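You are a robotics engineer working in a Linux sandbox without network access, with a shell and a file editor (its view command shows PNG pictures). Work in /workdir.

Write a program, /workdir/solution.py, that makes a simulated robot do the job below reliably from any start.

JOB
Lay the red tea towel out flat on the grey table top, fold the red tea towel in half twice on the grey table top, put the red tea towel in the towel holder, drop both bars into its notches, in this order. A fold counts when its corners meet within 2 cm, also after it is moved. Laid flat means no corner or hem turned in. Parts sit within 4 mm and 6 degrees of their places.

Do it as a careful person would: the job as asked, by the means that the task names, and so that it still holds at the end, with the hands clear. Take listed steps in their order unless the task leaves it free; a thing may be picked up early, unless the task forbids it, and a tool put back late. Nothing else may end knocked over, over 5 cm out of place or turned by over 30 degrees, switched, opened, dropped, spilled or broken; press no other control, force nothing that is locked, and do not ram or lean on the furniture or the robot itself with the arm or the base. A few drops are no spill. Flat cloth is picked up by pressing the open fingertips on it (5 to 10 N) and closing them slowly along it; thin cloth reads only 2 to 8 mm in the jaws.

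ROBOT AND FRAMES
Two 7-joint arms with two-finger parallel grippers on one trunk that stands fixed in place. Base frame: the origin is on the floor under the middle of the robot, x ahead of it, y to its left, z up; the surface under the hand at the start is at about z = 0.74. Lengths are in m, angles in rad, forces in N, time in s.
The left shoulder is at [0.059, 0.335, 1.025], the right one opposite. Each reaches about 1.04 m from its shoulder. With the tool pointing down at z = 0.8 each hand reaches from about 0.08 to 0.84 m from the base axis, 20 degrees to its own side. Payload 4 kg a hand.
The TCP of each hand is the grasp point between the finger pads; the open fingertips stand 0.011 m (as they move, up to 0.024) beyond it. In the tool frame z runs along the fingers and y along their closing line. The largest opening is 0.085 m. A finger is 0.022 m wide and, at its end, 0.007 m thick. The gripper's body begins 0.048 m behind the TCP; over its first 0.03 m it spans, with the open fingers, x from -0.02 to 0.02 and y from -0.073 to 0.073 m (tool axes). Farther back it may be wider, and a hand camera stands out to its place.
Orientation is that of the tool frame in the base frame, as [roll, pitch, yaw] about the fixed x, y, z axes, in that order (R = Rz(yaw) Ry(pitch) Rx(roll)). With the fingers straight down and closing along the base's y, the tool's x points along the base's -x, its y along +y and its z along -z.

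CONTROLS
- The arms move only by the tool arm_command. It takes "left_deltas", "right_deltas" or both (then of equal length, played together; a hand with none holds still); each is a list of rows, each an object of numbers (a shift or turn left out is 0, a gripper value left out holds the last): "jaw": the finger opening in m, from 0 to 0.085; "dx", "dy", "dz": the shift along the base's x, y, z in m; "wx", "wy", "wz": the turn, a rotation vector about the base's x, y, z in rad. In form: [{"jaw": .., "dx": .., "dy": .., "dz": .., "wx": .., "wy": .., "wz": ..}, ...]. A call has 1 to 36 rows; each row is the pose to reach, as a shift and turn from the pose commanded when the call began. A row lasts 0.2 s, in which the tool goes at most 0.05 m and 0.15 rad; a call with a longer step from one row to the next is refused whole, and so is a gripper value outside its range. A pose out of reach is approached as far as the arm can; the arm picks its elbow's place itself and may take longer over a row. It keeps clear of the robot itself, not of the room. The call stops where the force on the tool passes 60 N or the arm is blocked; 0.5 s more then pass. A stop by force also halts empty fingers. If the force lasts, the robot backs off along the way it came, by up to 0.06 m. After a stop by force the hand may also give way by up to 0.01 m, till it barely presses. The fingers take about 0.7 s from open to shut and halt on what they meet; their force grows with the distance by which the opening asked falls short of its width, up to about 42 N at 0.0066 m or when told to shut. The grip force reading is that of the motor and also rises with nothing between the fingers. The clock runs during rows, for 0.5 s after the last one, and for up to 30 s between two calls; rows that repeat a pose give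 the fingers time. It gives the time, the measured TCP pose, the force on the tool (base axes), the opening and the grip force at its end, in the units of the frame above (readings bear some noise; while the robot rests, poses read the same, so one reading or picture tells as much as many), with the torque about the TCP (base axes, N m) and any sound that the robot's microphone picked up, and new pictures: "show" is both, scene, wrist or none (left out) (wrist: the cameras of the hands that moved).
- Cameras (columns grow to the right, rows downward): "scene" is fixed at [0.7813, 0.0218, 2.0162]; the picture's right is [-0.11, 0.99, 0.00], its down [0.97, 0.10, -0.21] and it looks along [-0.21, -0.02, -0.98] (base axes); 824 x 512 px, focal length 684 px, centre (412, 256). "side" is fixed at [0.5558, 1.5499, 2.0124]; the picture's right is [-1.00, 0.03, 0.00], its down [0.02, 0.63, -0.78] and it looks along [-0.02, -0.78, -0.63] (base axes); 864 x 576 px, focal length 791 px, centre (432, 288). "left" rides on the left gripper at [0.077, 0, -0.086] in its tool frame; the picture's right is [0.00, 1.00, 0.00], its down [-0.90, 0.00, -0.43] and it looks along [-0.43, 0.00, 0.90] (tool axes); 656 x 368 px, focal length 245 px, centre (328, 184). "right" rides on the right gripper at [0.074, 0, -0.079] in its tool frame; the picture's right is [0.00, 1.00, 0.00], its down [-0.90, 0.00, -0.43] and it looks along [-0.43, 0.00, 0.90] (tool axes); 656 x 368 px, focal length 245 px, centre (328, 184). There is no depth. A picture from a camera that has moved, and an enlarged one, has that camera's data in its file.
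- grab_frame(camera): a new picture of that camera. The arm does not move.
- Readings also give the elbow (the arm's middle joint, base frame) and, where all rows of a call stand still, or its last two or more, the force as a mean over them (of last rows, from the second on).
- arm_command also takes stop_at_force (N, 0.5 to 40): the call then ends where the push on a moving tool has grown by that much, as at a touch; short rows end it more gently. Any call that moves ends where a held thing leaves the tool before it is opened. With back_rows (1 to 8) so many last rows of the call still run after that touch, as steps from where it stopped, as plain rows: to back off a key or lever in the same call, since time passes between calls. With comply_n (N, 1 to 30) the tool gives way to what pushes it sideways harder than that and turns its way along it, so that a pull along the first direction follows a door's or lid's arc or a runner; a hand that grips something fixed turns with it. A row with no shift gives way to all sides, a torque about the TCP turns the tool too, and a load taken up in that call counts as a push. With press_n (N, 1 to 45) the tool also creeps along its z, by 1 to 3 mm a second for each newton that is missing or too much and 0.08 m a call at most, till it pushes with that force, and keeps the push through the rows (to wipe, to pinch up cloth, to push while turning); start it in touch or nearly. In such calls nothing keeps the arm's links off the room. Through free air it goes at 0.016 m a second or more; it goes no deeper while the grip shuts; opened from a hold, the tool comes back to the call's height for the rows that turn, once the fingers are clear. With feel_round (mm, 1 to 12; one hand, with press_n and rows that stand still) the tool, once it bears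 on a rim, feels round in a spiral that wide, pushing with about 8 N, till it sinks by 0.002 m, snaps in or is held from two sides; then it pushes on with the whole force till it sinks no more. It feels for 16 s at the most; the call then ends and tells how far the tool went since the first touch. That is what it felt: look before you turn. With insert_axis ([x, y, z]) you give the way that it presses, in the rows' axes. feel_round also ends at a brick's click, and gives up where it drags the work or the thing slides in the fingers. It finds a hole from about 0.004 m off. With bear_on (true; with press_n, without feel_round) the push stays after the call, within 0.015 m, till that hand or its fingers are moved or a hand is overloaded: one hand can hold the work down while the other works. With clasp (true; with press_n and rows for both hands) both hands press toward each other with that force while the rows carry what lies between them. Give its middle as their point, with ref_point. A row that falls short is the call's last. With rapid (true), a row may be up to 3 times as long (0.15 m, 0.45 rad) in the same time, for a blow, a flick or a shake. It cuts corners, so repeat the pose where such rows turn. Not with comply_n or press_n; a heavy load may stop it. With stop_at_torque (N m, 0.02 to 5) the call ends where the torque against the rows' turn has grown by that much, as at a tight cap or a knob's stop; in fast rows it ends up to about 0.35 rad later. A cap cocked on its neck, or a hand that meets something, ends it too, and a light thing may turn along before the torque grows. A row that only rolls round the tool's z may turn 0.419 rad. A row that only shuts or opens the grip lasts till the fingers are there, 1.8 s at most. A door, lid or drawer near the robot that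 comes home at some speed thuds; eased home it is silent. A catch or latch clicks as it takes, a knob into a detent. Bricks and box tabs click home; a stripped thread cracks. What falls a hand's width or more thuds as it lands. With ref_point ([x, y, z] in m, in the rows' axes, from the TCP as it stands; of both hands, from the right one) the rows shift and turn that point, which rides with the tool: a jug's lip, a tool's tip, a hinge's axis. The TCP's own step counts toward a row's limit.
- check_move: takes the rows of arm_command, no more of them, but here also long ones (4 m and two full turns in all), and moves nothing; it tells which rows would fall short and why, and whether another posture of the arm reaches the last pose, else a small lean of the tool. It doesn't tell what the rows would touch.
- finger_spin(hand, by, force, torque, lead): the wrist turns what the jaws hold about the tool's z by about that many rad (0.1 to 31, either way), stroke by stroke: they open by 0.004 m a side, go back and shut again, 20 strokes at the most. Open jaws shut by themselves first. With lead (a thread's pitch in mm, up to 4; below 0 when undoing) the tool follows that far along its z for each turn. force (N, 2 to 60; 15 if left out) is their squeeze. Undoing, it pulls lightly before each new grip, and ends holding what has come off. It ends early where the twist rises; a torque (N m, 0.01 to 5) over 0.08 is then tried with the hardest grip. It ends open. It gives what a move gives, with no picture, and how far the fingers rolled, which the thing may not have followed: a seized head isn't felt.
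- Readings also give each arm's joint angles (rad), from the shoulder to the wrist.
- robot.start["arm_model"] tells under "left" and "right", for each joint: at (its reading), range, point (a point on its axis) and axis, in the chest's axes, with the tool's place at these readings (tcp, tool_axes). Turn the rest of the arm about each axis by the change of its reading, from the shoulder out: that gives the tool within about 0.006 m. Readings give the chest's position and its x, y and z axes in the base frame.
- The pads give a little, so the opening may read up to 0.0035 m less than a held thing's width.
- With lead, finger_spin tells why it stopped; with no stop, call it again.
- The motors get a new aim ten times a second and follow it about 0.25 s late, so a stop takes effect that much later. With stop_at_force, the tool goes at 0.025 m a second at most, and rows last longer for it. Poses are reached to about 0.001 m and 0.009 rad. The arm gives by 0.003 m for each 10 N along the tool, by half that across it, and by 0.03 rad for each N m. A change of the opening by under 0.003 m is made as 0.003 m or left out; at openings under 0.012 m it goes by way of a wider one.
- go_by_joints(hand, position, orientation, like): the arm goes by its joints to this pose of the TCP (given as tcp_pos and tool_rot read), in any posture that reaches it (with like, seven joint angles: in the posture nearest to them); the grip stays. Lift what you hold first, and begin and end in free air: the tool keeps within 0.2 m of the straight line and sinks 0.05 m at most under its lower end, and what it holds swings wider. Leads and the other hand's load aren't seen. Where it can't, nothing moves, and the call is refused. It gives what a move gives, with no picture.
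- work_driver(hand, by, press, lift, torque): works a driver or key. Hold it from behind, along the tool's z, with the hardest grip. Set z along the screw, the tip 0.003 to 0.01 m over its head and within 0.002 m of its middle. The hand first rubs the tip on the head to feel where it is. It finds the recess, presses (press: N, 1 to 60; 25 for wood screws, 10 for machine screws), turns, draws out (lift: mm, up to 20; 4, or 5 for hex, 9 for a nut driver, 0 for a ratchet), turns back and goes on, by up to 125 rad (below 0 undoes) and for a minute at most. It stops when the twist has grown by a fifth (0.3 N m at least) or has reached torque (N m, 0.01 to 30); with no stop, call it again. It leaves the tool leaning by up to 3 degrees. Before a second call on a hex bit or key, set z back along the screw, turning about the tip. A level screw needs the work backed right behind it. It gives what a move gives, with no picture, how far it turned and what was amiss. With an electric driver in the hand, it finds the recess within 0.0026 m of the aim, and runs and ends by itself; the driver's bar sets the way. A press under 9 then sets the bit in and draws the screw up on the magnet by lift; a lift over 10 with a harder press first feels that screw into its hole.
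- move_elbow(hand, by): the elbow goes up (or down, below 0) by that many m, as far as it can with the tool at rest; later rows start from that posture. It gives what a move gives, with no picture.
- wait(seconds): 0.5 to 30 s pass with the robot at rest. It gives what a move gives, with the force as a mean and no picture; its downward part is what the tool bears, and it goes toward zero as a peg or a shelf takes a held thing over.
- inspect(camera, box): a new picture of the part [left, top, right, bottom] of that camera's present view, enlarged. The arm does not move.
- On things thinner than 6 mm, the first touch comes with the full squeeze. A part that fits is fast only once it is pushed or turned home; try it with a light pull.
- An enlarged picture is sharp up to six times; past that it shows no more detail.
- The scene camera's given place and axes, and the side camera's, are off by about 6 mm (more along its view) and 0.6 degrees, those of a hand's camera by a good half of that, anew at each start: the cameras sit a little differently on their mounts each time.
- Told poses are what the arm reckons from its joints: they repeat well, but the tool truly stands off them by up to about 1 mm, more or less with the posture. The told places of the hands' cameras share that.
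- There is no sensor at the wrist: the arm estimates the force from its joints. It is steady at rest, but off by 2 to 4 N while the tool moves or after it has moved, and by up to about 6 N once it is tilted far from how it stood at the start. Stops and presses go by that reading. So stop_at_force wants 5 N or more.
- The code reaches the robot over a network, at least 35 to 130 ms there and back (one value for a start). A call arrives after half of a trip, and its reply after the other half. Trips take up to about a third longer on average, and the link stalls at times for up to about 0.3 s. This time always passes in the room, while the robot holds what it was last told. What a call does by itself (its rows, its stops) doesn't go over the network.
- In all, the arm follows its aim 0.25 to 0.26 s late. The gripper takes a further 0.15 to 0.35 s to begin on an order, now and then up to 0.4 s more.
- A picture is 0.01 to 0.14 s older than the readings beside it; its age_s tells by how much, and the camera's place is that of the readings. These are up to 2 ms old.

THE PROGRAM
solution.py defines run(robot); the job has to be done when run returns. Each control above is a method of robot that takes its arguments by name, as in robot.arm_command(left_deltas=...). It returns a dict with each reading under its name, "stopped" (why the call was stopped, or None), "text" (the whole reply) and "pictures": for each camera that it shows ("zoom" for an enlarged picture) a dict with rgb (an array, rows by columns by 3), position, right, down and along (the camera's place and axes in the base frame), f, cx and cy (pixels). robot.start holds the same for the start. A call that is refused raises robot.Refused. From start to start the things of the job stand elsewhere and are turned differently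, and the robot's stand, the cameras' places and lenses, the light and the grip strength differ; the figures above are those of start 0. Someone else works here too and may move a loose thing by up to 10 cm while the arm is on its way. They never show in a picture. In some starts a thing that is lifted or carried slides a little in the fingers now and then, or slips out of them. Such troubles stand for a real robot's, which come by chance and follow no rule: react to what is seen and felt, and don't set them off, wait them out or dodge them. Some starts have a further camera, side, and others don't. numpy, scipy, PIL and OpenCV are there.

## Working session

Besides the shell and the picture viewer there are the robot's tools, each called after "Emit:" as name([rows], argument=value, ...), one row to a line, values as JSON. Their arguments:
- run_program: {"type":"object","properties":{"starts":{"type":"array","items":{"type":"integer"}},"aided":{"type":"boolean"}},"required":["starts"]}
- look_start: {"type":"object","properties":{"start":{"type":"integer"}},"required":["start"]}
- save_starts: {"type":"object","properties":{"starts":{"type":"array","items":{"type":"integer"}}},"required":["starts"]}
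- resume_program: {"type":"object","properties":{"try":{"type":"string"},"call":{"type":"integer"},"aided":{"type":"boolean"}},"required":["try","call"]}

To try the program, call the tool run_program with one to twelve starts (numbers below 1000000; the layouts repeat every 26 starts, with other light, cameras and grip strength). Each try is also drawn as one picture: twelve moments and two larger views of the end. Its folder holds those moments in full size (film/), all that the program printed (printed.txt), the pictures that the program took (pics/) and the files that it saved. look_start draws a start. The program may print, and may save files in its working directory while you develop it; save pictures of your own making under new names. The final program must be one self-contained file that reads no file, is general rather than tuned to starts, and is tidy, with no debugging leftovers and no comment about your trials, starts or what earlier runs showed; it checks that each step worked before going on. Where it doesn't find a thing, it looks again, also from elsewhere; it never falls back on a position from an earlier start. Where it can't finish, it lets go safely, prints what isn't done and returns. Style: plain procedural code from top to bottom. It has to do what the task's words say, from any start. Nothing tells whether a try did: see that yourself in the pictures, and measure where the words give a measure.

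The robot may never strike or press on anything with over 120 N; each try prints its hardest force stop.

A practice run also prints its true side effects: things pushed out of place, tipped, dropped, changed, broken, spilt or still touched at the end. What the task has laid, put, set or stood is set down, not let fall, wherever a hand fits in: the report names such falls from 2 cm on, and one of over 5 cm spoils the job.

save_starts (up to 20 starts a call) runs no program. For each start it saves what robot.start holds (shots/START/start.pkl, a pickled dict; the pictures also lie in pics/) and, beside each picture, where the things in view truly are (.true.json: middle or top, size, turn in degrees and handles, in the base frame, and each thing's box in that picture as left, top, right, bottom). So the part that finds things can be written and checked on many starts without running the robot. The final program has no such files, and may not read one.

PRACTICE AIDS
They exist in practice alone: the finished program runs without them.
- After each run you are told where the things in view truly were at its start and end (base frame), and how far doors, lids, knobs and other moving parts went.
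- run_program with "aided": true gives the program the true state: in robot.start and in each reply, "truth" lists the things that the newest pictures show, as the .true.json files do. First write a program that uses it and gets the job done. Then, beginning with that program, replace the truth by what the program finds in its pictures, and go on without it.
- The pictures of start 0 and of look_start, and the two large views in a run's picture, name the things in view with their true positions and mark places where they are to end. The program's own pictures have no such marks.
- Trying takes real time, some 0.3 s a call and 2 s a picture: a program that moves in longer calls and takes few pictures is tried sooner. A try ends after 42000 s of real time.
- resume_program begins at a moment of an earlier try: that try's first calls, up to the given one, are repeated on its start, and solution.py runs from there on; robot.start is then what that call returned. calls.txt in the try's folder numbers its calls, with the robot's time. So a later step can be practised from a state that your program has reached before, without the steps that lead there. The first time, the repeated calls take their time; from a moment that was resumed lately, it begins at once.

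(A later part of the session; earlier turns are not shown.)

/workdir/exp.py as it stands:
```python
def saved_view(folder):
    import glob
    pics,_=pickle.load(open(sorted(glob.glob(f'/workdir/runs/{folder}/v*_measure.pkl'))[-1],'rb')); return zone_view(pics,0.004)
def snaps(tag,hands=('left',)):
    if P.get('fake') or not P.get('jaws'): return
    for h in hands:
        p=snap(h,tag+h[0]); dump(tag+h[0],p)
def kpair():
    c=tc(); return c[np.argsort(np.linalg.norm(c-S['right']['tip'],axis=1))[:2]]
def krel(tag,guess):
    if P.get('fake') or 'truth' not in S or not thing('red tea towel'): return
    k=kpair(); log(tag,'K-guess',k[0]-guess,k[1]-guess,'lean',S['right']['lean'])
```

View /tmp/m.jpg

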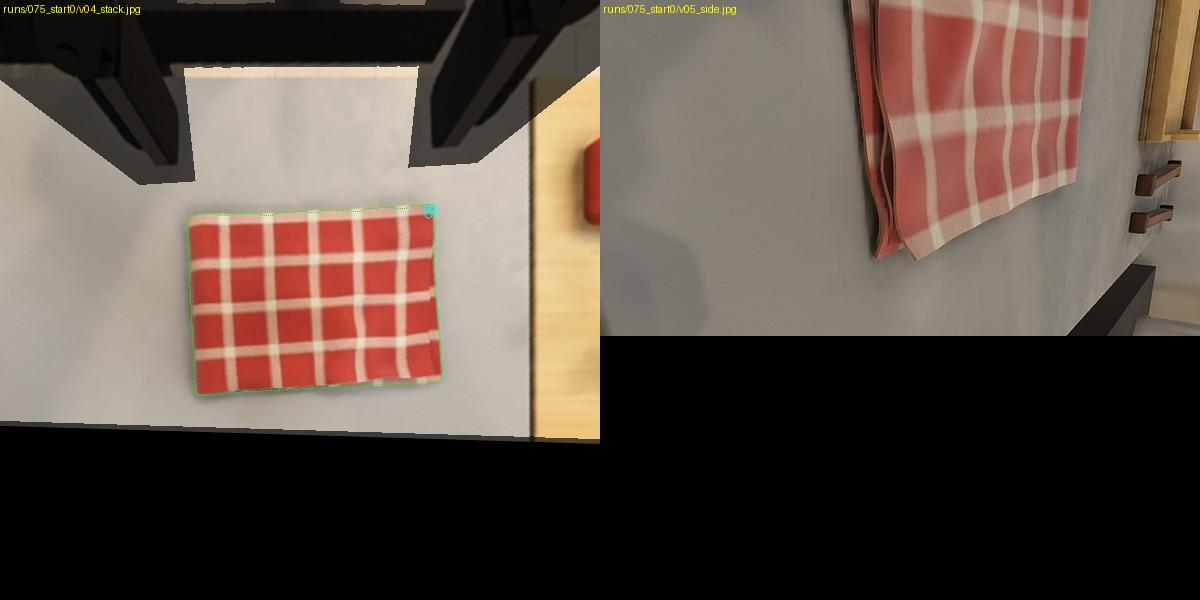

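```bash
cd /workdir; ls; wc -l core.py find.py cloth.py fold.py bars.py main.py dev.py exp.py solution.py; cat core.py
```

```text
bars.py
cloth.py
core.py
dev.py
exp.py
find.py
fold.py
main.py
pics
queue.txt
runs
shots
solution.py
start0
tools
  538 core.py
  113 find.py
  421 cloth.py
  218 fold.py
  173 bars.py
   75 main.py
  104 dev.py
   12 exp.py
    9 solution.py
 1663 total
import math

import cv2
import numpy as np
from scipy import ndimage, optimize
from scipy.spatial.transform import Rotation

HANDS = ("left", "right")
OTHER = {"left": "right", "right": "left"}
SIDE = {"left": 1.0, "right": -1.0}
SHOULDER = {"left": np.array([0.06, 0.333, 1.025]), "right": np.array([0.06, -0.333, 1.025])}
UPPER_ARM, FOREARM, ARM_RADIUS, WRIST_TO_TIP, TCP_TO_TIP = 0.4208, 0.3143, 0.048, 0.3335, 0.024
HAND_BALLS = np.array([[0, -0.02, -0.02, 0.02], [0, 0.02, -0.02, 0.02], [0, -0.045, -0.075, 0.027], [0, 0.045, -0.075, 0.027],
                       [0, 0, -0.12, 0.04], [0, 0, -0.17, 0.042], [0, 0, -0.22, 0.045], [0, 0, -0.275, 0.046], [0.076, 0, -0.12, 0.023],
                       [0.047, -0.025, -0.18, 0.026], [0.047, 0.025, -0.18, 0.026], [-0.046, 0, -0.128, 0.027]])
CAMERA = np.array([0.076, 0.0, -0.107])
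DOWN = np.diag([-1.0, 1.0, -1.0])
UP = np.array([0.0, 0.0, 1.0])
TOP, TABLE = 0.74, (0.69, 0.998)
LONG, SHORT, FIRM = 0.50, 0.345, 0.0016
HOLDER, RIM, NOTCH_AT, NOTCH_FLOOR = np.array([0.252, 0.332]), 0.029, 0.07, 0.046
BAR, SHAFT, CAP, CARRY = 0.28, 0.014, 0.022, 0.09
END_INSET = 0.018
SWING = ((0.07, 0.06, 0.14, 0.4, 0.0), (0.15, 0.11, 0.2, 0.9, 0.0), (0.23, 0.13, 0.22, 1.57, 0.0), (0.3, 0.13, 0.22, 2.5, 0.15), (0.35, 0.13, 0.215, 3.1, 0.4))
LANDING = ((0.06, (0.08, 0.1), 0.6), (0.022, (0.037, 0.05), 0.7), (0.0, (0.011, 0.018), 0.7))
EVERYWHERE = (np.array([0.15, -1.1]), np.array([1.15, 0.7]))
S = {"mount": {hand: np.zeros(6) for hand in HANDS}, "calibrated": False, "wall": -2.0}


class Trouble(Exception):
    """The job cannot go on."""


class Retry(Exception):
    """A step went wrong and has to begin again with a new look."""


# ---------------------------------------------------------------- geometry

def norm(v):
    return float(np.linalg.norm(v))


def unit(v):
    v = np.asarray(v, float)
    return v / (norm(v) + 1e-12)


def along(angle):
    return np.array([np.cos(angle), np.sin(angle)])


def heading(v):
    return math.atan2(v[1], v[0])


def across(v):
    return np.array([-v[1], v[0]])


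def wrap(angle, period=2 * math.pi):
    return (angle + period / 2) % period - period / 2


def at(xy, height):
    """The point that lies so high over the table top."""
    return np.array([xy[0], xy[1], TOP + height])


def turn(vector):
    return cv2.Rodrigues(np.asarray(vector, float))[0]


def turn_vector(matrix):
    return Rotation.from_matrix(matrix).as_rotvec()


def tool_axes(yaw, lean):
    """Fingers down, turned by yaw (0: camera toward the robot), then leant so that they point along lean."""
    return turn([lean[1], -lean[0], 0.0]) @ turn([0.0, 0.0, yaw]) @ DOWN


def yaw_and_lean(axes, about):
    """The yaw, wound as near to about as can be, and the lean of a tool with these axes."""
    lean = unit(axes[:2, 2]) * math.acos(np.clip(-axes[2, 2], -1, 1))
    yaw = heading(tool_axes(0.0, lean).T @ axes[:, 1] * [-1, 1, 1]) - math.pi / 2
    return {"yaw": about + wrap(yaw - about), "lean": lean}


# ---------------------------------------------------------------- reach

def posture(hand, tip, axes):
    """Shoulder-to-wrist distance and wrist bend, with the elbow up."""
    z = axes[:, 2]
    wrist = tip - WRIST_TO_TIP * z - SHOULDER[hand]
    span = norm(wrist)
    rise = math.acos(np.clip((UPPER_ARM ** 2 + span ** 2 - FOREARM ** 2) / (2 * UPPER_ARM * span), -1, 1))
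    out = wrist / span
    elbow = UPPER_ARM * (math.cos(rise) * out + math.sin(rise) * unit(UP - out[2] * out))
    return span, math.acos(np.clip(unit(wrist - elbow) @ z, -1, 1))


def reach_lean(hand, tip, lean=(0.0, 0.0), way=None, most=1.6):
    """The lean nearest to the wished one, changed along way, with which the arm reaches tip; None if none does."""
    outward = unit((tip - SHOULDER[hand])[:2])
    way = outward if way is None else way * np.sign(way @ outward + 1e-9)
    lean = np.asarray(lean, float)
    sign = -1.0 if posture(hand, tip, tool_axes(0.0, lean))[0] < 0.275 else 1.0
    for extra in np.arange(0.0, most, 0.02):
        span, bend = posture(hand, tip, tool_axes(0.0, lean + sign * extra * way))
        if 0.275 <= span <= 0.712 and bend <= 1.9:
            return lean + sign * extra * way
    return None


def yaw_room(hand, tip, yaw):
    """How far the last joint stays from its ends."""
    return math.pi - abs(yaw - heading(tip - SHOULDER[hand]) - math.pi)


def pick_yaw(hand, tip, closing, near=None, then=()):
    """A yaw that shuts the fingers along closing and leaves room for the later (tip, turn) pairs."""
    near = S[hand]["yaw"] if near is None else near
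    first = wrap(heading(closing) - math.pi / 2, math.pi)

    def cost(yaw):
        room = min([yaw_room(hand, tip, yaw)] + [yaw_room(hand, p, yaw + by) for p, by in then])
        return abs(yaw - near) + 40 * max(0.0, 0.3 - room)

    return min((first + k * math.pi for k in range(-1, 4)), key=cost)


# ---------------------------------------------------------------- the arms' postures

def joints_of(hand):
    return np.array(S["now"][hand + "_joint angles"], float)


def arm_at(hand, joints):
    """The places of the arm's joints and of its TCP, the tool's axes, and how the tool follows each joint."""
    model, rotation, shift = S["arms"][hand], np.eye(3), np.array(S["now"]["chest position"], float)
    points, axes = [], []
    for point, axis, angle in zip(model["point"], model["axis"], joints - model["at"]):
        points.append(rotation @ point + shift)
        axes.append(rotation @ axis)
        rotation = turn(axes[-1] * angle) @ rotation
        shift = points[-1] - rotation @ point
    points, axes = np.array(points + [rotation @ model["tcp"] + shift]), np.array(axes)
    return points, rotation @ np.transpose(model["tool_axes"]), np.hstack([np.cross(axes, points[-1] - points[:-1]), axes]).T


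def follow(hand, joints, state):
    """The joint angles that the arm takes for a hand state: it turns its joints as little as it can."""
    aim = tool_axes(state["yaw"], state["lean"])
    for _ in range(2):
        points, axes, slopes = arm_at(hand, joints)
        error = np.r_[state["tip"] - TCP_TO_TIP * aim[:, 2] - points[-1], turn_vector(aim @ axes.T)]
        joints = joints + slopes.T @ np.linalg.solve(slopes @ slopes.T + 1e-4 * np.eye(6), error)
    return joints


def forecast(hand, joints, path):
    return np.array([joints := follow(hand, joints, state) for state in path])


def wall_gap(hand, course):
    """How near the elbow comes to the wall along the table's right edge."""
    return min(arm_at(hand, joints)[0][3, 1] for joints in course) - ARM_RADIUS - S["wall"]


def strain(hand, course):
    """How far the arm comes too near the wall or its joints' ends, or is left with its elbow aside; 0 if all is easy."""
    low, high = np.transpose(S["arms"][hand]["range"])
    ends = max(0.0, 0.07 - np.min([course - low, high - course]))
    return 40 * max(0.0, 0.045 - wall_gap(hand, course)) + 10 * ends + max(0.0, abs(course[-1, 2]) - 0.6)


def set_elbow(hand, path):
    """Swings the elbow, with the hand where it is, to the place from which the path is easiest; in small steps if it holds something."""
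    choices = {0: joints_of(hand)}
    for sense in (1, -1):
        joints, swing = choices[0], sense * np.eye(7)[2]
        for step in range(1, 22):
            idle = np.linalg.svd(arm_at(hand, joints)[2])[2][-1]
            swing = idle * np.sign(idle @ swing)
            choices[sense * step] = joints = follow(hand, joints + 0.1 * swing, S[hand])

    def cost(step):
        course = forecast(hand, choices[step], [S[hand]] + path[::-2][::-1])
        aside = np.abs(course[:, 2])
        return strain(hand, course) + 0.2 * (aside.mean() + aside[-1]) + 0.005 * abs(step)

    best, now = min(range(-21, 22, 3), key=cost), S["now"]
    for step in range(best, 0, -np.sign(best) * (3 if holds(hand) else 12) or 1)[::-1]:
        try:
            note(S["robot"].go_by_joints(hand=hand, position=now[hand + "_tcp_pos"], orientation=now[hand + "_tool_rot"], like=choices[step].tolist()))
        except S["robot"].Refused as why:
            log("   elbow refused", str(why)[:150])
            return
        log("   elbow", hand, choices[0][2], choices[step][2], joints_of(hand)[2], round(S["now"]["time_s"] - now["time_s"], 1), S["now"]["stopped"])


def clearance(joints):
    """The least gap between the two hands and arms."""
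    balls = []
    for hand in HANDS:
        points, axes, _ = arm_at(hand, joints[hand])
        arm = np.vstack([np.linspace(points[5], points[3], 7), np.linspace(points[3], points[1], 8)])
        balls.append((np.vstack([points[-1] + (HAND_BALLS[:, :3] + TCP_TO_TIP * UP) @ axes.T, arm]), np.r_[HAND_BALLS[:, 3], [ARM_RADIUS] * len(arm)]))
    (p, r), (q, s) = balls
    return float(np.min(np.linalg.norm(p[:, None] - q, axis=2) - r[:, None] - s))


def prepare(paths):
    """Sets the elbows of hands in free air for their paths, and makes sure that the arms meet neither the wall nor each other."""
    count = len(next(iter(paths.values())))
    courses = {hand: np.tile(joints_of(hand), (count + 1, 1)) for hand in HANDS}
    for hand, path in paths.items():
        courses[hand] = forecast(hand, joints_of(hand), [S[hand]] + path)
        if S[hand]["tip"][2] > TOP + 0.075 and strain(hand, courses[hand][1:]) > (0.4 if holds(hand) else 0.0):
            if P.get("v"): log("   strain", hand, courses[hand][1:].min(0), courses[hand][1:].max(0), wall_gap(hand, courses[hand]))
            set_elbow(hand, path)
            courses[hand] = forecast(hand, joints_of(hand), [S[hand]] + path)
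        watch(hand, courses[hand])
        if wall_gap(hand, courses[hand]) < min(0.008, wall_gap(hand, courses[hand][:1]) - 0.003):
            raise Retry("an elbow would meet the wall")
    gaps = [clearance({hand: courses[hand][i] for hand in HANDS}) for i in range(count + 1)]
    if min(gaps) < 0.03: log("   tight", min(gaps), int(np.argmin(gaps)), count)
    if min(gaps) < min(0.005, gaps[0] - 0.003):
        raise Retry("the arms would meet")


# ---------------------------------------------------------------- moving

def note(reply, zoomed=None):
    """Keeps the newest readings, and corrects the hand cameras' pictures by what is known of their mounts."""
    if "left_tcp_pos" in reply:
        S["now"] = reply
    pics = reply.get("pictures") or {}
    for name, hand in (("left", "left"), ("right", "right"), ("zoom", zoomed)):
        if name in pics and hand in HANDS:
            pics[name] = {**remounted(pics[name], S["mount"][hand]), "jaw": width(hand)}
    if "truth" in reply:
        S["truth"] = reply["truth"]
    return reply


def tool_pose(hand):
    now = S["now"]
    return np.array(now[hand + "_tcp_pos"], float), Rotation.from_euler("xyz", now[hand + "_tool_rot"]).as_matrix()


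def tip_of(hand):
    tcp, axes = tool_pose(hand)
    return tcp + TCP_TO_TIP * axes[:, 2]


def width(hand):
    return S["now"][hand + "_width"]


def holds(hand):
    return S[hand]["jaw"] == 0.0 and width(hand) > 0.0007


def read_hand(hand):
    """Takes the hand's place, yaw and lean from the readings; the yaw's winding comes from the last joint."""
    about = heading(tip_of(hand) - SHOULDER[hand]) + math.pi - SIDE[hand] * joints_of(hand)[6]
    if hand in S and abs(about - S[hand]["yaw"]) > 2.8: log("   winding", hand, about, S[hand]["yaw"])
    S[hand] = {"tip": tip_of(hand), **yaw_and_lean(tool_pose(hand)[1], about), "jaw": S.get(hand, {}).get("jaw")}


def play(paths, **options):
    """Plays lists of hand states, one for each row, in as many calls as it takes."""
    count = len(next(iter(paths.values())))
    prepare(paths)
    size = math.ceil(count / math.ceil(count / 36))
    for first in range(0, count, size):
        rows = {}
        for hand, path in paths.items():
            tcp, axes = tool_pose(hand)
            rows[hand + "_deltas"] = []
            for state in path[first:first + size]:
                aim = tool_axes(state["yaw"], state["lean"])
                step = np.r_[state["tip"] - TCP_TO_TIP * aim[:, 2] - tcp, turn_vector(aim @ axes.T)]
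                row = dict(zip(("dx", "dy", "dz", "wx", "wy", "wz"), map(float, step)))
                if state["jaw"] is not None:
                    row["jaw"] = float(state["jaw"])
                rows[hand + "_deltas"].append(row)
        last = first + size >= count
        try:
            reply = note(S["robot"].arm_command(**rows, **{k: v for k, v in options.items() if last or k != "show"}))
        except S["robot"].Refused as why:
            raise Retry(str(why)) from why
        missed = 0.0
        trace(rows, options)
        for hand, path in paths.items():
            S[hand] = dict(path[min(first + size, count) - 1])
            miss = norm(tip_of(hand) - S[hand]["tip"])
            if miss > 0.008 or reply["stopped"]:
                log("   off", hand, round(miss, 4), (reply["stopped"] or "")[:60], [x[:400] for x in reply["text"].split("\n") if "short" in x])
            missed = max(missed, miss)
            read_hand(hand)
        if reply["stopped"] and "stop_at_force" in options and "left the tool" not in reply["stopped"]:
            break
        if reply["stopped"] or missed > 0.05:
            raise Retry(reply["stopped"] or "a hand fell short of its goal")
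    return reply


def go_home():
    """Takes each arm, by its joints, to the posture in which it began."""
    start, done = S["robot"].start, []
    for hand in HANDS * 2:
        try:
            if hand not in done:
                note(S["robot"].go_by_joints(hand=hand, position=start[hand + "_tcp_pos"], orientation=start[hand + "_tool_rot"], like=start[hand + "_joint angles"]))
                done.append(hand)
        except S["robot"].Refused as why:
            log("   home refused", str(why)[:150])
            continue
        read_hand(hand)


def between(hand, a, b, part):
    state = {k: a[k] + (b[k] - a[k]) * part for k in ("tip", "yaw", "lean")}
    lean = reach_lean(hand, state["tip"], state["lean"])
    state["lean"] = state["lean"] if lean is None else lean
    state["jaw"] = b["jaw"]
    return state


def row_load(a, b, speed):
    """The step from one hand state to the next, as a part of what one row may hold."""
    ra, rb = tool_axes(a["yaw"], a["lean"]), tool_axes(b["yaw"], b["lean"])
    shift = norm(b["tip"] - a["tip"] - TCP_TO_TIP * (rb[:, 2] - ra[:, 2]))
    return max(shift / (0.2 * speed), norm(turn_vector(rb @ ra.T)) / 0.14)


def move(goals, speed=0.23, hold=0, **options):
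    """Moves the hands together through their lists of goals (tip, yaw, lean, jaw; what is left out stays)."""
    goals = {h: g if isinstance(g, list) else [g] for h, g in goals.items()}
    ends = {h: dict(S[h]) for h in goals}
    paths = {h: [dict(S[h])] for h in goals}
    for leg in range(max(len(g) for g in goals.values())):
        starts = ends
        ends = {h: {**starts[h], **(g[leg] if leg < len(g) else {})} for h, g in goals.items()}
        for end in ends.values():
            end["tip"], end["lean"] = np.asarray(end["tip"], float), np.asarray(end["lean"], float)
        parts = np.linspace(0.0, 1.0, 13)
        fine = {h: [paths[h][-1]] + [between(h, starts[h], ends[h], p) for p in parts[1:]] for h in goals}
        loads = np.max([[row_load(a, b, speed) for a, b in zip(f, f[1:])] for f in fine.values()], axis=0)
        total = np.r_[0.0, np.cumsum(loads + 1e-6)]
        for place in np.interp(np.linspace(0.0, total[-1], math.ceil(total[-1]) + 1)[1:], total, range(13)):
            i = min(int(place), 11)
            for h, f in fine.items():
                state = {k: f[i][k] + (f[i + 1][k] - f[i][k]) * (place - i) for k in ("tip", "yaw", "lean")}
                paths[h].append({**state, "jaw": ends[h]["jaw"]})
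    return play({h: p[1:] + [p[-1]] * hold for h, p in paths.items()}, **options)


# ---------------------------------------------------------------- seeing

def project(pic, points):
    d = np.asarray(points, float) - pic["position"]
    depth = np.maximum(d @ pic["along"], 1e-6)
    return np.stack([pic["cx"] + pic["f"] * (d @ pic["right"]) / depth, pic["cy"] + pic["f"] * (d @ pic["down"]) / depth], -1)


def remounted(pic, fix):
    """The picture with its camera shifted and turned a little, both in the camera's own axes."""
    axes = np.array([pic["right"], pic["down"], pic["along"]], float)
    return {**pic, "position": pic["position"] + fix[:3] @ axes, **dict(zip(("right", "down", "along"), turn(fix[3:]) @ axes))}


def grab(camera):
    return note(S["robot"].grab_frame(camera=camera))["pictures"][camera]


def enlarged(hand, pic, points):
    """A new, enlarged picture of the part of pic that holds the points."""
    px, size = project(pic, points), pic["rgb"].shape[1::-1]
    box = np.r_[np.clip(px.min(0), 0, np.subtract(size, 60)), np.clip(px.max(0), 60, size)]
    return note(S["robot"].inspect(camera=hand, box=[int(v) for v in box]), hand)["pictures"]["zoom"]


def over(hand, xy, yaw, height, ahead=0.17):
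    """The goal at which the hand's camera is so high over the table and sees xy a little ahead, leaning round it for reach."""
    outward = unit(xy - SHOULDER[hand][:2])
    for angle in sorted(np.arange(-0.5, 0.9, 0.02), key=abs):
        axes = tool_axes(yaw, angle * outward)
        ray = axes @ [-ahead, 0.0, 1.0]
        tip = at(xy, 0.0) + ray * height / ray[2] - axes @ CAMERA
        span, bend = posture(hand, tip, axes)
        if 0.28 <= span <= 0.708 and bend <= 1.88:
            return {"tip": tip, "yaw": yaw, "lean": angle * outward}
    raise Retry("a place to be looked at is out of reach")


def look(goals):
    """Moves the hands to their goals and gives their cameras' pictures."""
    reply = move(goals, hold=1, show="wrist")
    return {h: reply["pictures"][h] if h in reply["pictures"] else grab(h) for h in goals}


def disc(radius):
    return cv2.getStructuringElement(cv2.MORPH_ELLIPSE, (2 * radius + 1, 2 * radius + 1))


def sample(pic, points):
    """The picture's colours at a grid of points, and which of them it shows clear of the hand's own fingers."""
    px = (project(pic, points) - 0.5).astype(np.float32)
    rows, cols = pic["rgb"].shape[:2]
    shown = (px[..., 0] > 0) & (px[..., 0] < cols - 1) & (px[..., 1] > 0) & (px[..., 1] < rows - 1)
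    if "jaw" in pic:
        u, v = np.abs(px[..., 0] - pic["cx"]) / pic["f"], (px[..., 1] - pic["cy"]) / pic["f"]
        gap = 4.0 * pic["jaw"]
        shown &= (v < 0.11) | (u > 0.12 + gap + 1.25 * (v - 0.11)) | ((u < gap - 0.05) & (v < 0.55))
    return cv2.remap(np.asarray(pic["rgb"], np.float32), px[..., 0], px[..., 1], cv2.INTER_LINEAR), shown


def from_above(pic, low, high, height, cell):
    """The picture redrawn on a level plane (rows along x, columns along y), and where it has something to show."""
    x, y = np.meshgrid(np.arange(low[0], high[0], cell), np.arange(low[1], high[1], cell), indexing="ij")
    return sample(pic, np.stack([x, y, np.full_like(x, TOP + height)], -1))


def tints(rgb, shown):
    """Redness, yellowness and brightness as logarithms, each against the grey of the table."""
    r, g, b = np.moveaxis(np.log(rgb + 6.0), -1, 0)
    red, yellow, light = r - g, g - b, g
    grey = shown & (red < 0.24) & (yellow < 0.3) & (light > np.percentile(light[shown], 90) - 0.7)
    if grey.sum() < 50:
        grey = shown
    return [c - np.median(c[grey]) for c in (red, yellow, light)]


def cloth_view(pics, low, high, height=0.002, cell=0.001):
    """The towel seen from above in one or more pictures: its mask, its outline, and where nothing is known."""
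    best = None
    for pic in pics:
        rgb, shown = from_above(pic, low, high, height, cell)
        if shown.sum() < 500:
            continue
        red, yellow, light = tints(cv2.GaussianBlur(rgb, (0, 0), 0.8), shown)
        dark = ((light < -0.8) & (red < 0.25)).astype(np.uint8)
        dark = cv2.dilate(cv2.morphologyEx(dark, cv2.MORPH_OPEN, disc(9)), disc(5))
        x, y = np.ogrid[low[0]:high[0]:cell, low[1]:high[1]:cell]
        range_ = np.sqrt((x - pic["position"][0]) ** 2 + (y - pic["position"][1]) ** 2 + (pic["position"][2] - TOP) ** 2)
        layer = np.dstack([np.where(shown & (dark == 0), 1.0 / range_, 0.0), red, yellow, light, rgb])
        best = layer if best is None else np.where(layer[..., :1] > best[..., :1], layer, best)
    if best is None:
        return None
    known, red, yellow, light = best[..., 0] > 0, best[..., 1], best[..., 2], best[..., 3]
    strong = (known & (red > 0.5) & (yellow < 0.3 * red)).astype(np.uint8)
    strong = cv2.morphologyEx(strong, cv2.MORPH_OPEN, disc(2))
    pale = known & (red > 0.085) & (yellow < 0.6 * red + 0.06) & (cv2.dilate(strong, disc(13)) > 0)
    mask = cv2.morphologyEx(((strong > 0) | pale).astype(np.uint8), cv2.MORPH_OPEN, disc(1))
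    mask = cv2.morphologyEx(np.pad(mask, 14), cv2.MORPH_CLOSE, disc(13))[14:-14, 14:-14].copy()
    contours = cv2.findContours(mask, cv2.RETR_EXTERNAL, cv2.CHAIN_APPROX_NONE)[0]
    contour = max(contours, key=cv2.contourArea, default=None)
    if contour is None or cv2.contourArea(contour) * cell ** 2 < 0.0006:
        return None
    mask = cv2.drawContours(np.zeros_like(mask), [contour], -1, 1, -1)
    cells = contour[:, 0, ::-1]
    edge = cv2.erode(np.pad(known, 1).astype(np.uint8), disc(5))[1:-1, 1:-1][cells[:, 0], cells[:, 1]] > 0
    ring = ndimage.gaussian_filter1d(cells * cell + low, 1.5, axis=0, mode="wrap")
    run = np.r_[0.0, np.cumsum(np.linalg.norm(np.diff(ring, axis=0), axis=1))]
    even = np.arange(0.0, run[-1], 0.001)
    outline = np.stack([np.interp(even, run, ring[:, k]) for k in (0, 1)], -1)
    free = np.interp(even, run, edge.astype(float)) > 0.99
    if np.sum(outline[:, 0] * np.roll(outline[:, 1], -1) - outline[:, 1] * np.roll(outline[:, 0], -1)) < 0:
        outline, free = outline[::-1], free[::-1]
    return {"mask": mask, "known": known, "outline": outline, "free": free, "low": np.array(low), "cell": cell, "rgb": best[..., 4:],
            "red": red, "area": mask.sum() * cell ** 2, "middle": np.array(ndimage.center_of_mass(mask)) * cell + low}


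def fit_line(points):
    """A point, the direction from the first point to the last, and the scatter about the line."""
    middle = points.mean(0)
    way = np.linalg.svd(points - middle, full_matrices=False)[2][0]
    way = way * np.sign(way @ (points[-1] - points[0]) + 1e-12)
    return middle, way, float(np.std((points - middle) @ across(way)))


def crossing(p, u, q, v):
    return p + u * ((q - p) @ across(v)) / (u @ across(v) + 1e-12)


def straight_run(view, index, step):
    """How many outline points on from index, in the sense of step, stay on one straight line."""
    line = view["outline"]
    points = line[(index + step * np.arange(8, min(640, len(line) // 2))) % len(line)]
    run = 0
    for n in range(12, len(points), 4):
        chord = unit(points[n] - points[0])
        if np.abs((points[:n] - points[0]) @ across(chord)).max() > 0.003 + 0.000018 * n:
            break
        run = n
    return run + 8


def weave_match(view, xy, way, radius=0.033):
    """How the checks round xy run: the size of the number tells how plainly, its real part how well along and across way."""
    i, j = np.round((xy - view["low"]) / view["cell"]).astype(int)
    r = int(radius / view["cell"])
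    box = np.s_[max(i - r, 0):max(i + r, 2), max(j - r, 0):max(j + r, 2)]
    inside = cv2.erode(view["mask"] & view["known"], disc(3))[box]
    if inside.sum() < 200:
        return 0j
    dx, dy = np.gradient(cv2.GaussianBlur(view["red"][box], (0, 0), 1.5))
    weight = (dx ** 2 + dy ** 2) * inside
    return np.sum(weight * np.exp(4j * (np.arctan2(dy, dx) - heading(way)))) / (weight.sum() + 1e-9)


def find_tips(view):
    """The pointed places of the outline, each with its two edges and whether it is a flat corner of the towel."""
    line, count = view["outline"], len(view["outline"])
    ahead, behind = np.roll(line, -22, 0) - line, line - np.roll(line, 22, 0)
    bend = np.arctan2(behind[:, 0] * ahead[:, 1] - behind[:, 1] * ahead[:, 0], np.sum(ahead * behind, 1))
    tips = []
    for i in np.flatnonzero((bend > 0.7) & (bend == ndimage.maximum_filter1d(bend, 41, mode="wrap"))):
        if not view["free"][(i + np.arange(-20, 21)) % count].all():
            continue
        runs = [straight_run(view, i, s) for s in (1, -1)]
        (p, u, su), (q, v, sv) = (fit_line(line[(i + s * np.arange(8, np.clip(n - 10, 50, 80))) % count]) for s, n in zip((1, -1), runs))
        angle = math.acos(np.clip(u @ v, -1, 1))
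        point = crossing(p, u, q, v) if 0.9 < angle < 2.3 else line[i]
        blunt = float(np.min(np.linalg.norm(line - point, axis=1)))
        point = point if blunt < 0.012 else line[i]
        inward = unit(unit(p - line[i]) + unit(q - line[i]))
        weave = weave_match(view, point + 0.05 * inward, along(heading(inward) + math.pi / 4))
        around = point + 0.08 * along(np.linspace(0.0, 2 * math.pi, 72, endpoint=False)).T
        bulk = 4 * np.mean(ndimage.map_coordinates(view["mask"], ((around - view["low"]) / view["cell"]).T, order=0))
        tips.append({"point": point, "inward": inward, "edges": (u, v), "angle": angle, "blunt": blunt, "weave": weave.real, "plain": abs(weave), "bulk": bulk,
                     "runs": [n * 0.001 for n in runs], "ends": [line[(i + s * n) % count] for s, n in zip((1, -1), runs)],
                     "clean": abs(angle - math.pi / 2) < 0.27 and blunt < 0.01 and max(su, sv) < 0.0017 and weave.real > 0.42})
    return tips
```

```bash
cd /workdir; cat bars.py
```

```text
# ---------------------------------------------------------------- the bars

def box_corners(pose, size, height):
    """The corners of a level rectangle round a pose."""
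    return [at(p, height) for p in placed(pose, np.array([[-1, -1], [-1, 1], [1, 1], [1, -1]]) * size / 2)]


def see_holder():
    """Measures the holder from above with the right hand's camera; gives its pose and the enlarged picture."""
    for tries in range(5):
        guess = S["holder"]
        jaw = 0.0 if holds("right") else 0.085
        pic = look({"right": {**over("right", guess[:2], math.pi, 0.44 + 0.02 * tries, 0.22), "jaw": jaw}})["right"]
        pose = rough_holder(pic, guess[:2] - 0.35, guess[:2] + 0.35)
        if pose is not None and norm(pose[:2] - guess[:2]) < 0.025:
            pic = enlarged("right", pic, box_corners(pose, HOLDER + (0.13, 0.08), RIM))
            exact = exact_holder(pic, pose)
            keep("holder", pic["rgb"]); dump("holder", pic); log("holder", pose, exact is not None and exact.round(4).tolist(), S.get("fit"), truth_of("towel holder"))
            if exact is not None:
                S["holder"] = np.r_[exact[:3], 0.0]
                return S["holder"], pic
        elif pose is None:
            pose = rough_holder(grab("scene"), *EVERYWHERE)
        S["holder"] = guess if pose is None else pose
    raise Trouble("the holder is not found")


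def notch_line(holder, side):
    """The pose of a bar that sits in the holder's left (side 1) or right (side -1) pair of notches."""
    return np.r_[holder[:2] + side * NOTCH_AT * across(along(holder[2])), holder[2], NOTCH_FLOOR - (CAP - SHAFT) / 2]


def lies_on(bar, line):
    return norm(bar[:2] - line[:2]) < 0.05 and abs((bar[:2] - line[:2]) @ across(along(line[2]))) < 0.015 and abs(wrap(bar[2] - line[2], math.pi)) < 0.1


def sits(bar, line):
    """Whether a measured bar lies where a seated one does."""
    if bar is None:
        return False
    off = np.r_[(bar - line)[:2] @ turn([0, 0, line[2]])[:2, :2], wrap(bar[2] - line[2], math.pi), bar[3] - line[3]]
    log("seated?", off.round(4).tolist(), S.get("fit"))
    return bool(np.all(np.abs(off) < [0.003, 0.004, 0.025, 0.005]))


def loose_bars(holder, taken):
    """Yields rough poses of bars that are not in their notches, looking in one place after the other."""
    for offset in ((-0.2, 0.0), (0.0, 0.0), None, (-0.1, 0.25), (0.2, 0.0)):
        if offset is None:
            bars = rough_bars(grab("scene"), *EVERYWHERE)
        else:
            xy = holder[:2] + offset
            bars = rough_bars(look({"right": {**over("right", xy, math.pi, 0.4), "jaw": 0.05}})["right"], xy - 0.35, xy + 0.35)
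        log("bars at", offset, [b.round(3).tolist() for b in bars])
        yield from (bar for bar in sorted(bars, key=lambda b: (b[3] < 0.03, b[0])) if not any(lies_on(bar, line) for line in taken))


def see_bar(guess):
    """Measures a bar from close above; None if it is not there."""
    for _ in range(3):
        yaw = math.pi + wrap(guess[2] + math.pi / 2, math.pi)
        pic = look({"right": {**over("right", guess[:2], yaw, guess[3] + 0.24, 0.1), "jaw": 0.05}})["right"]
        bars = rough_bars(pic, guess[:2] - 0.28, guess[:2] + 0.28)
        bar = min(bars, key=lambda b: norm(b[:2] - guess[:2]) + 2 * abs((b[:2] - guess[:2]) @ across(along(guess[2]))), default=None)
        if bar is None:
            return None
        if norm(bar[:2] - guess[:2]) < 0.025:
            pic = enlarged("right", pic, box_corners(bar, np.array([BAR + 0.07, 0.12]), bar[3]))
            exact = exact_bar(pic, bar)
            keep("bar", pic["rgb"]); dump("bar", pic); log("bar", bar, exact is not None and exact.round(4).tolist(), S.get("fit"), truth_of("dark wooden bar"))
            if exact is not None:
                return np.r_[exact[:3], exact[3] if exact[3] > 0.006 else 0.0]
        guess = bar
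    return None


def bar_grip(pose, yaw, offset, pitch, lift=0.0):
    """The hand's goal on a bar's shaft, so far from its middle and leaning along it by pitch."""
    tip = at(pose[:2] + offset * along(yaw), pose[3] + CAP / 2 + lift) + (0.008 - 0.008 * abs(pitch)) * tool_axes(yaw, pitch * along(yaw))[:, 2]
    return {"tip": tip, "yaw": yaw, "lean": pitch * along(yaw)}


def plan_grip(bar, line, holder):
    """Yaws at the bar and at its notches, offset and pitch with which the arm reaches both and the fingers clear the prongs."""
    prongs = placed(holder, np.array([(u * HOLDER[0] / 2, v * NOTCH_AT + w) for u in (-1, 1) for v in (-1, 1) for w in (-0.02, 0.0, 0.02)]))
    plans = []
    for yaws in ((wrap(bar[2], math.pi) + i * math.pi, line[2] + j * math.pi) for i in range(3) for j in range(3)):
        for offset in np.linspace(-0.06, 0.06, 13):
            near = np.abs((prongs - bar[:2] - offset * along(yaws[0])) @ np.array([along(yaws[0]), across(along(yaws[0]))]).T)
            touches = np.any((near[:, 0] < 0.026) & (near[:, 1] < 0.054))
            for pitch in np.linspace(-0.5, 0.5, 11):
                plans.append((abs(offset) * 8 + abs(pitch) + touches + 0.05 * abs(yaws[0] - yaws[1]) + 0.1 * abs(yaws[1] - math.pi), *yaws, offset, pitch))
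    for _, first, second, offset, pitch in sorted(plans):
        goals = [bar_grip(pose, yaw, offset, pitch, lift) for pose, yaw in ((bar, first), (line, second)) for lift in (0.0, 0.08)]
        spans = [posture("right", g["tip"], tool_axes(g["yaw"], g["lean"])) for g in goals]
        if all(0.277 < s < 0.71 and b < 1.88 for s, b in spans) and all(yaw_room("right", g["tip"], g["yaw"]) > 0.3 for g in goals):
            return first, second, offset, pitch
    raise Retry("a bar is out of reach")


def lower(goal):
    """Lowers the right hand gently to its goal; gives by how much something keeps it higher."""
    move({"right": goal}, speed=0.02, stop_at_force=6)
    return tip_of("right")[2] - goal["tip"][2]


def check_bar_held():
    if not SHAFT - 0.005 < width("right") < SHAFT + 0.002:
        raise Retry("the bar is not in the hand")


def rise(height):
    move({"right": {"tip": at(S["right"]["tip"], max(height, S["right"]["tip"][2] - TOP))}})


def set_bar(bar, side):
    """Takes a bar and lowers it into a pair of notches, shifting it lengthwise if an end cap lands on the prongs."""
    line = notch_line(S["holder"], side)
    first, second, offset, pitch = plan_grip(bar, line, S["holder"])
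    log("plan", first, second, offset, pitch)
    move({"right": [{**bar_grip(bar, first, offset, pitch, 0.09), "jaw": 0.026}, bar_grip(bar, first, offset, pitch, 0.025)]})
    if lower(bar_grip(bar, first, offset, pitch)) > 0.005:
        raise Retry("the fingers met something beside the bar")
    move({"right": [{"jaw": 0.0}, {}, {}, {}]})
    check_bar_held()
    carry = CARRY - line[3]
    pic = move({"right": [bar_grip(bar, first, offset, pitch, max(0.01, CARRY - bar[3])), bar_grip(line, second, offset, pitch, carry)]},
               speed=0.12, show="wrist")["pictures"]["right"]
    check_bar_held()
    seen = rough_holder(pic, line[:2] - 0.35, line[:2] + 0.35)
    log("holder still?", None if seen is None else (seen - S["holder"]).round(3).tolist(), truth_of("dark wooden bar"))
    if seen is None or norm(seen[:2] - S["holder"][:2]) > 0.012 or abs(seen[2] - S["holder"][2]) > 0.06:
        line = notch_line(see_holder()[0], side)
        second += wrap(line[2] - second, math.pi)
    move({"right": [bar_grip(line, second, offset, pitch, carry), bar_grip(line, second, offset, pitch, 0.032)]}, speed=0.12)
    check_bar_held()
    heights = []
    for shift in (0.0, 0.003, -0.003, 0.006, -0.006, 0.01, -0.01, 0.0):
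        goal = bar_grip(line, second, offset + shift, pitch)
        if heights:
            move({"right": [{"tip": S["right"]["tip"] + 0.005 * UP}, {"tip": goal["tip"] + (heights[-1] + 0.005) * UP}]})
        heights.append(lower(goal)); log("shift", shift, "high", heights[-1])
        if heights[-1] < max(0.007, heights[0] - 0.006):
            return


def drop_bars():
    """Goes on until the pictures show a bar seated in each pair of notches."""
    for _ in range(8):
        try:
            holder, pic = see_holder()
            lines = {side: notch_line(holder, side) for side in (-1, 1)}
            bars = rough_bars(pic, holder[:2] - 0.25, holder[:2] + 0.25)
            seated = [side for side, line in lines.items() if sits(exact_bar(pic, line), line)]
            taken = [side for side, line in lines.items() if side in seated or any(lies_on(bar, line) for bar in bars)]
            if len(taken) == 2:
                seated += [side for side in taken if side not in seated and sits(see_bar(lines[side]), lines[side])]
            log("seated", seated, "taken", taken)
            if len(seated) == 2:
                return
            side = next(s for s in lines if s not in (seated if len(taken) == 2 else taken))
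            guesses = [lines[side]] if side in taken else loose_bars(holder, [lines[s] for s in taken])
            bar = next((b for b in map(see_bar, guesses) if b is not None), None)
            if bar is None:
                raise Retry("no loose bar is seen")
            set_bar(bar, side)
        except Retry as why:
            log("again:", str(why)[:70])
            if holds("right"):
                lower({"tip": at(S["right"]["tip"], 0.003)})
        move({"right": [{"jaw": 0.026}, {}, {}, {}]})
        rise(0.14)
    raise Trouble("the bars are not both in their notches")
```

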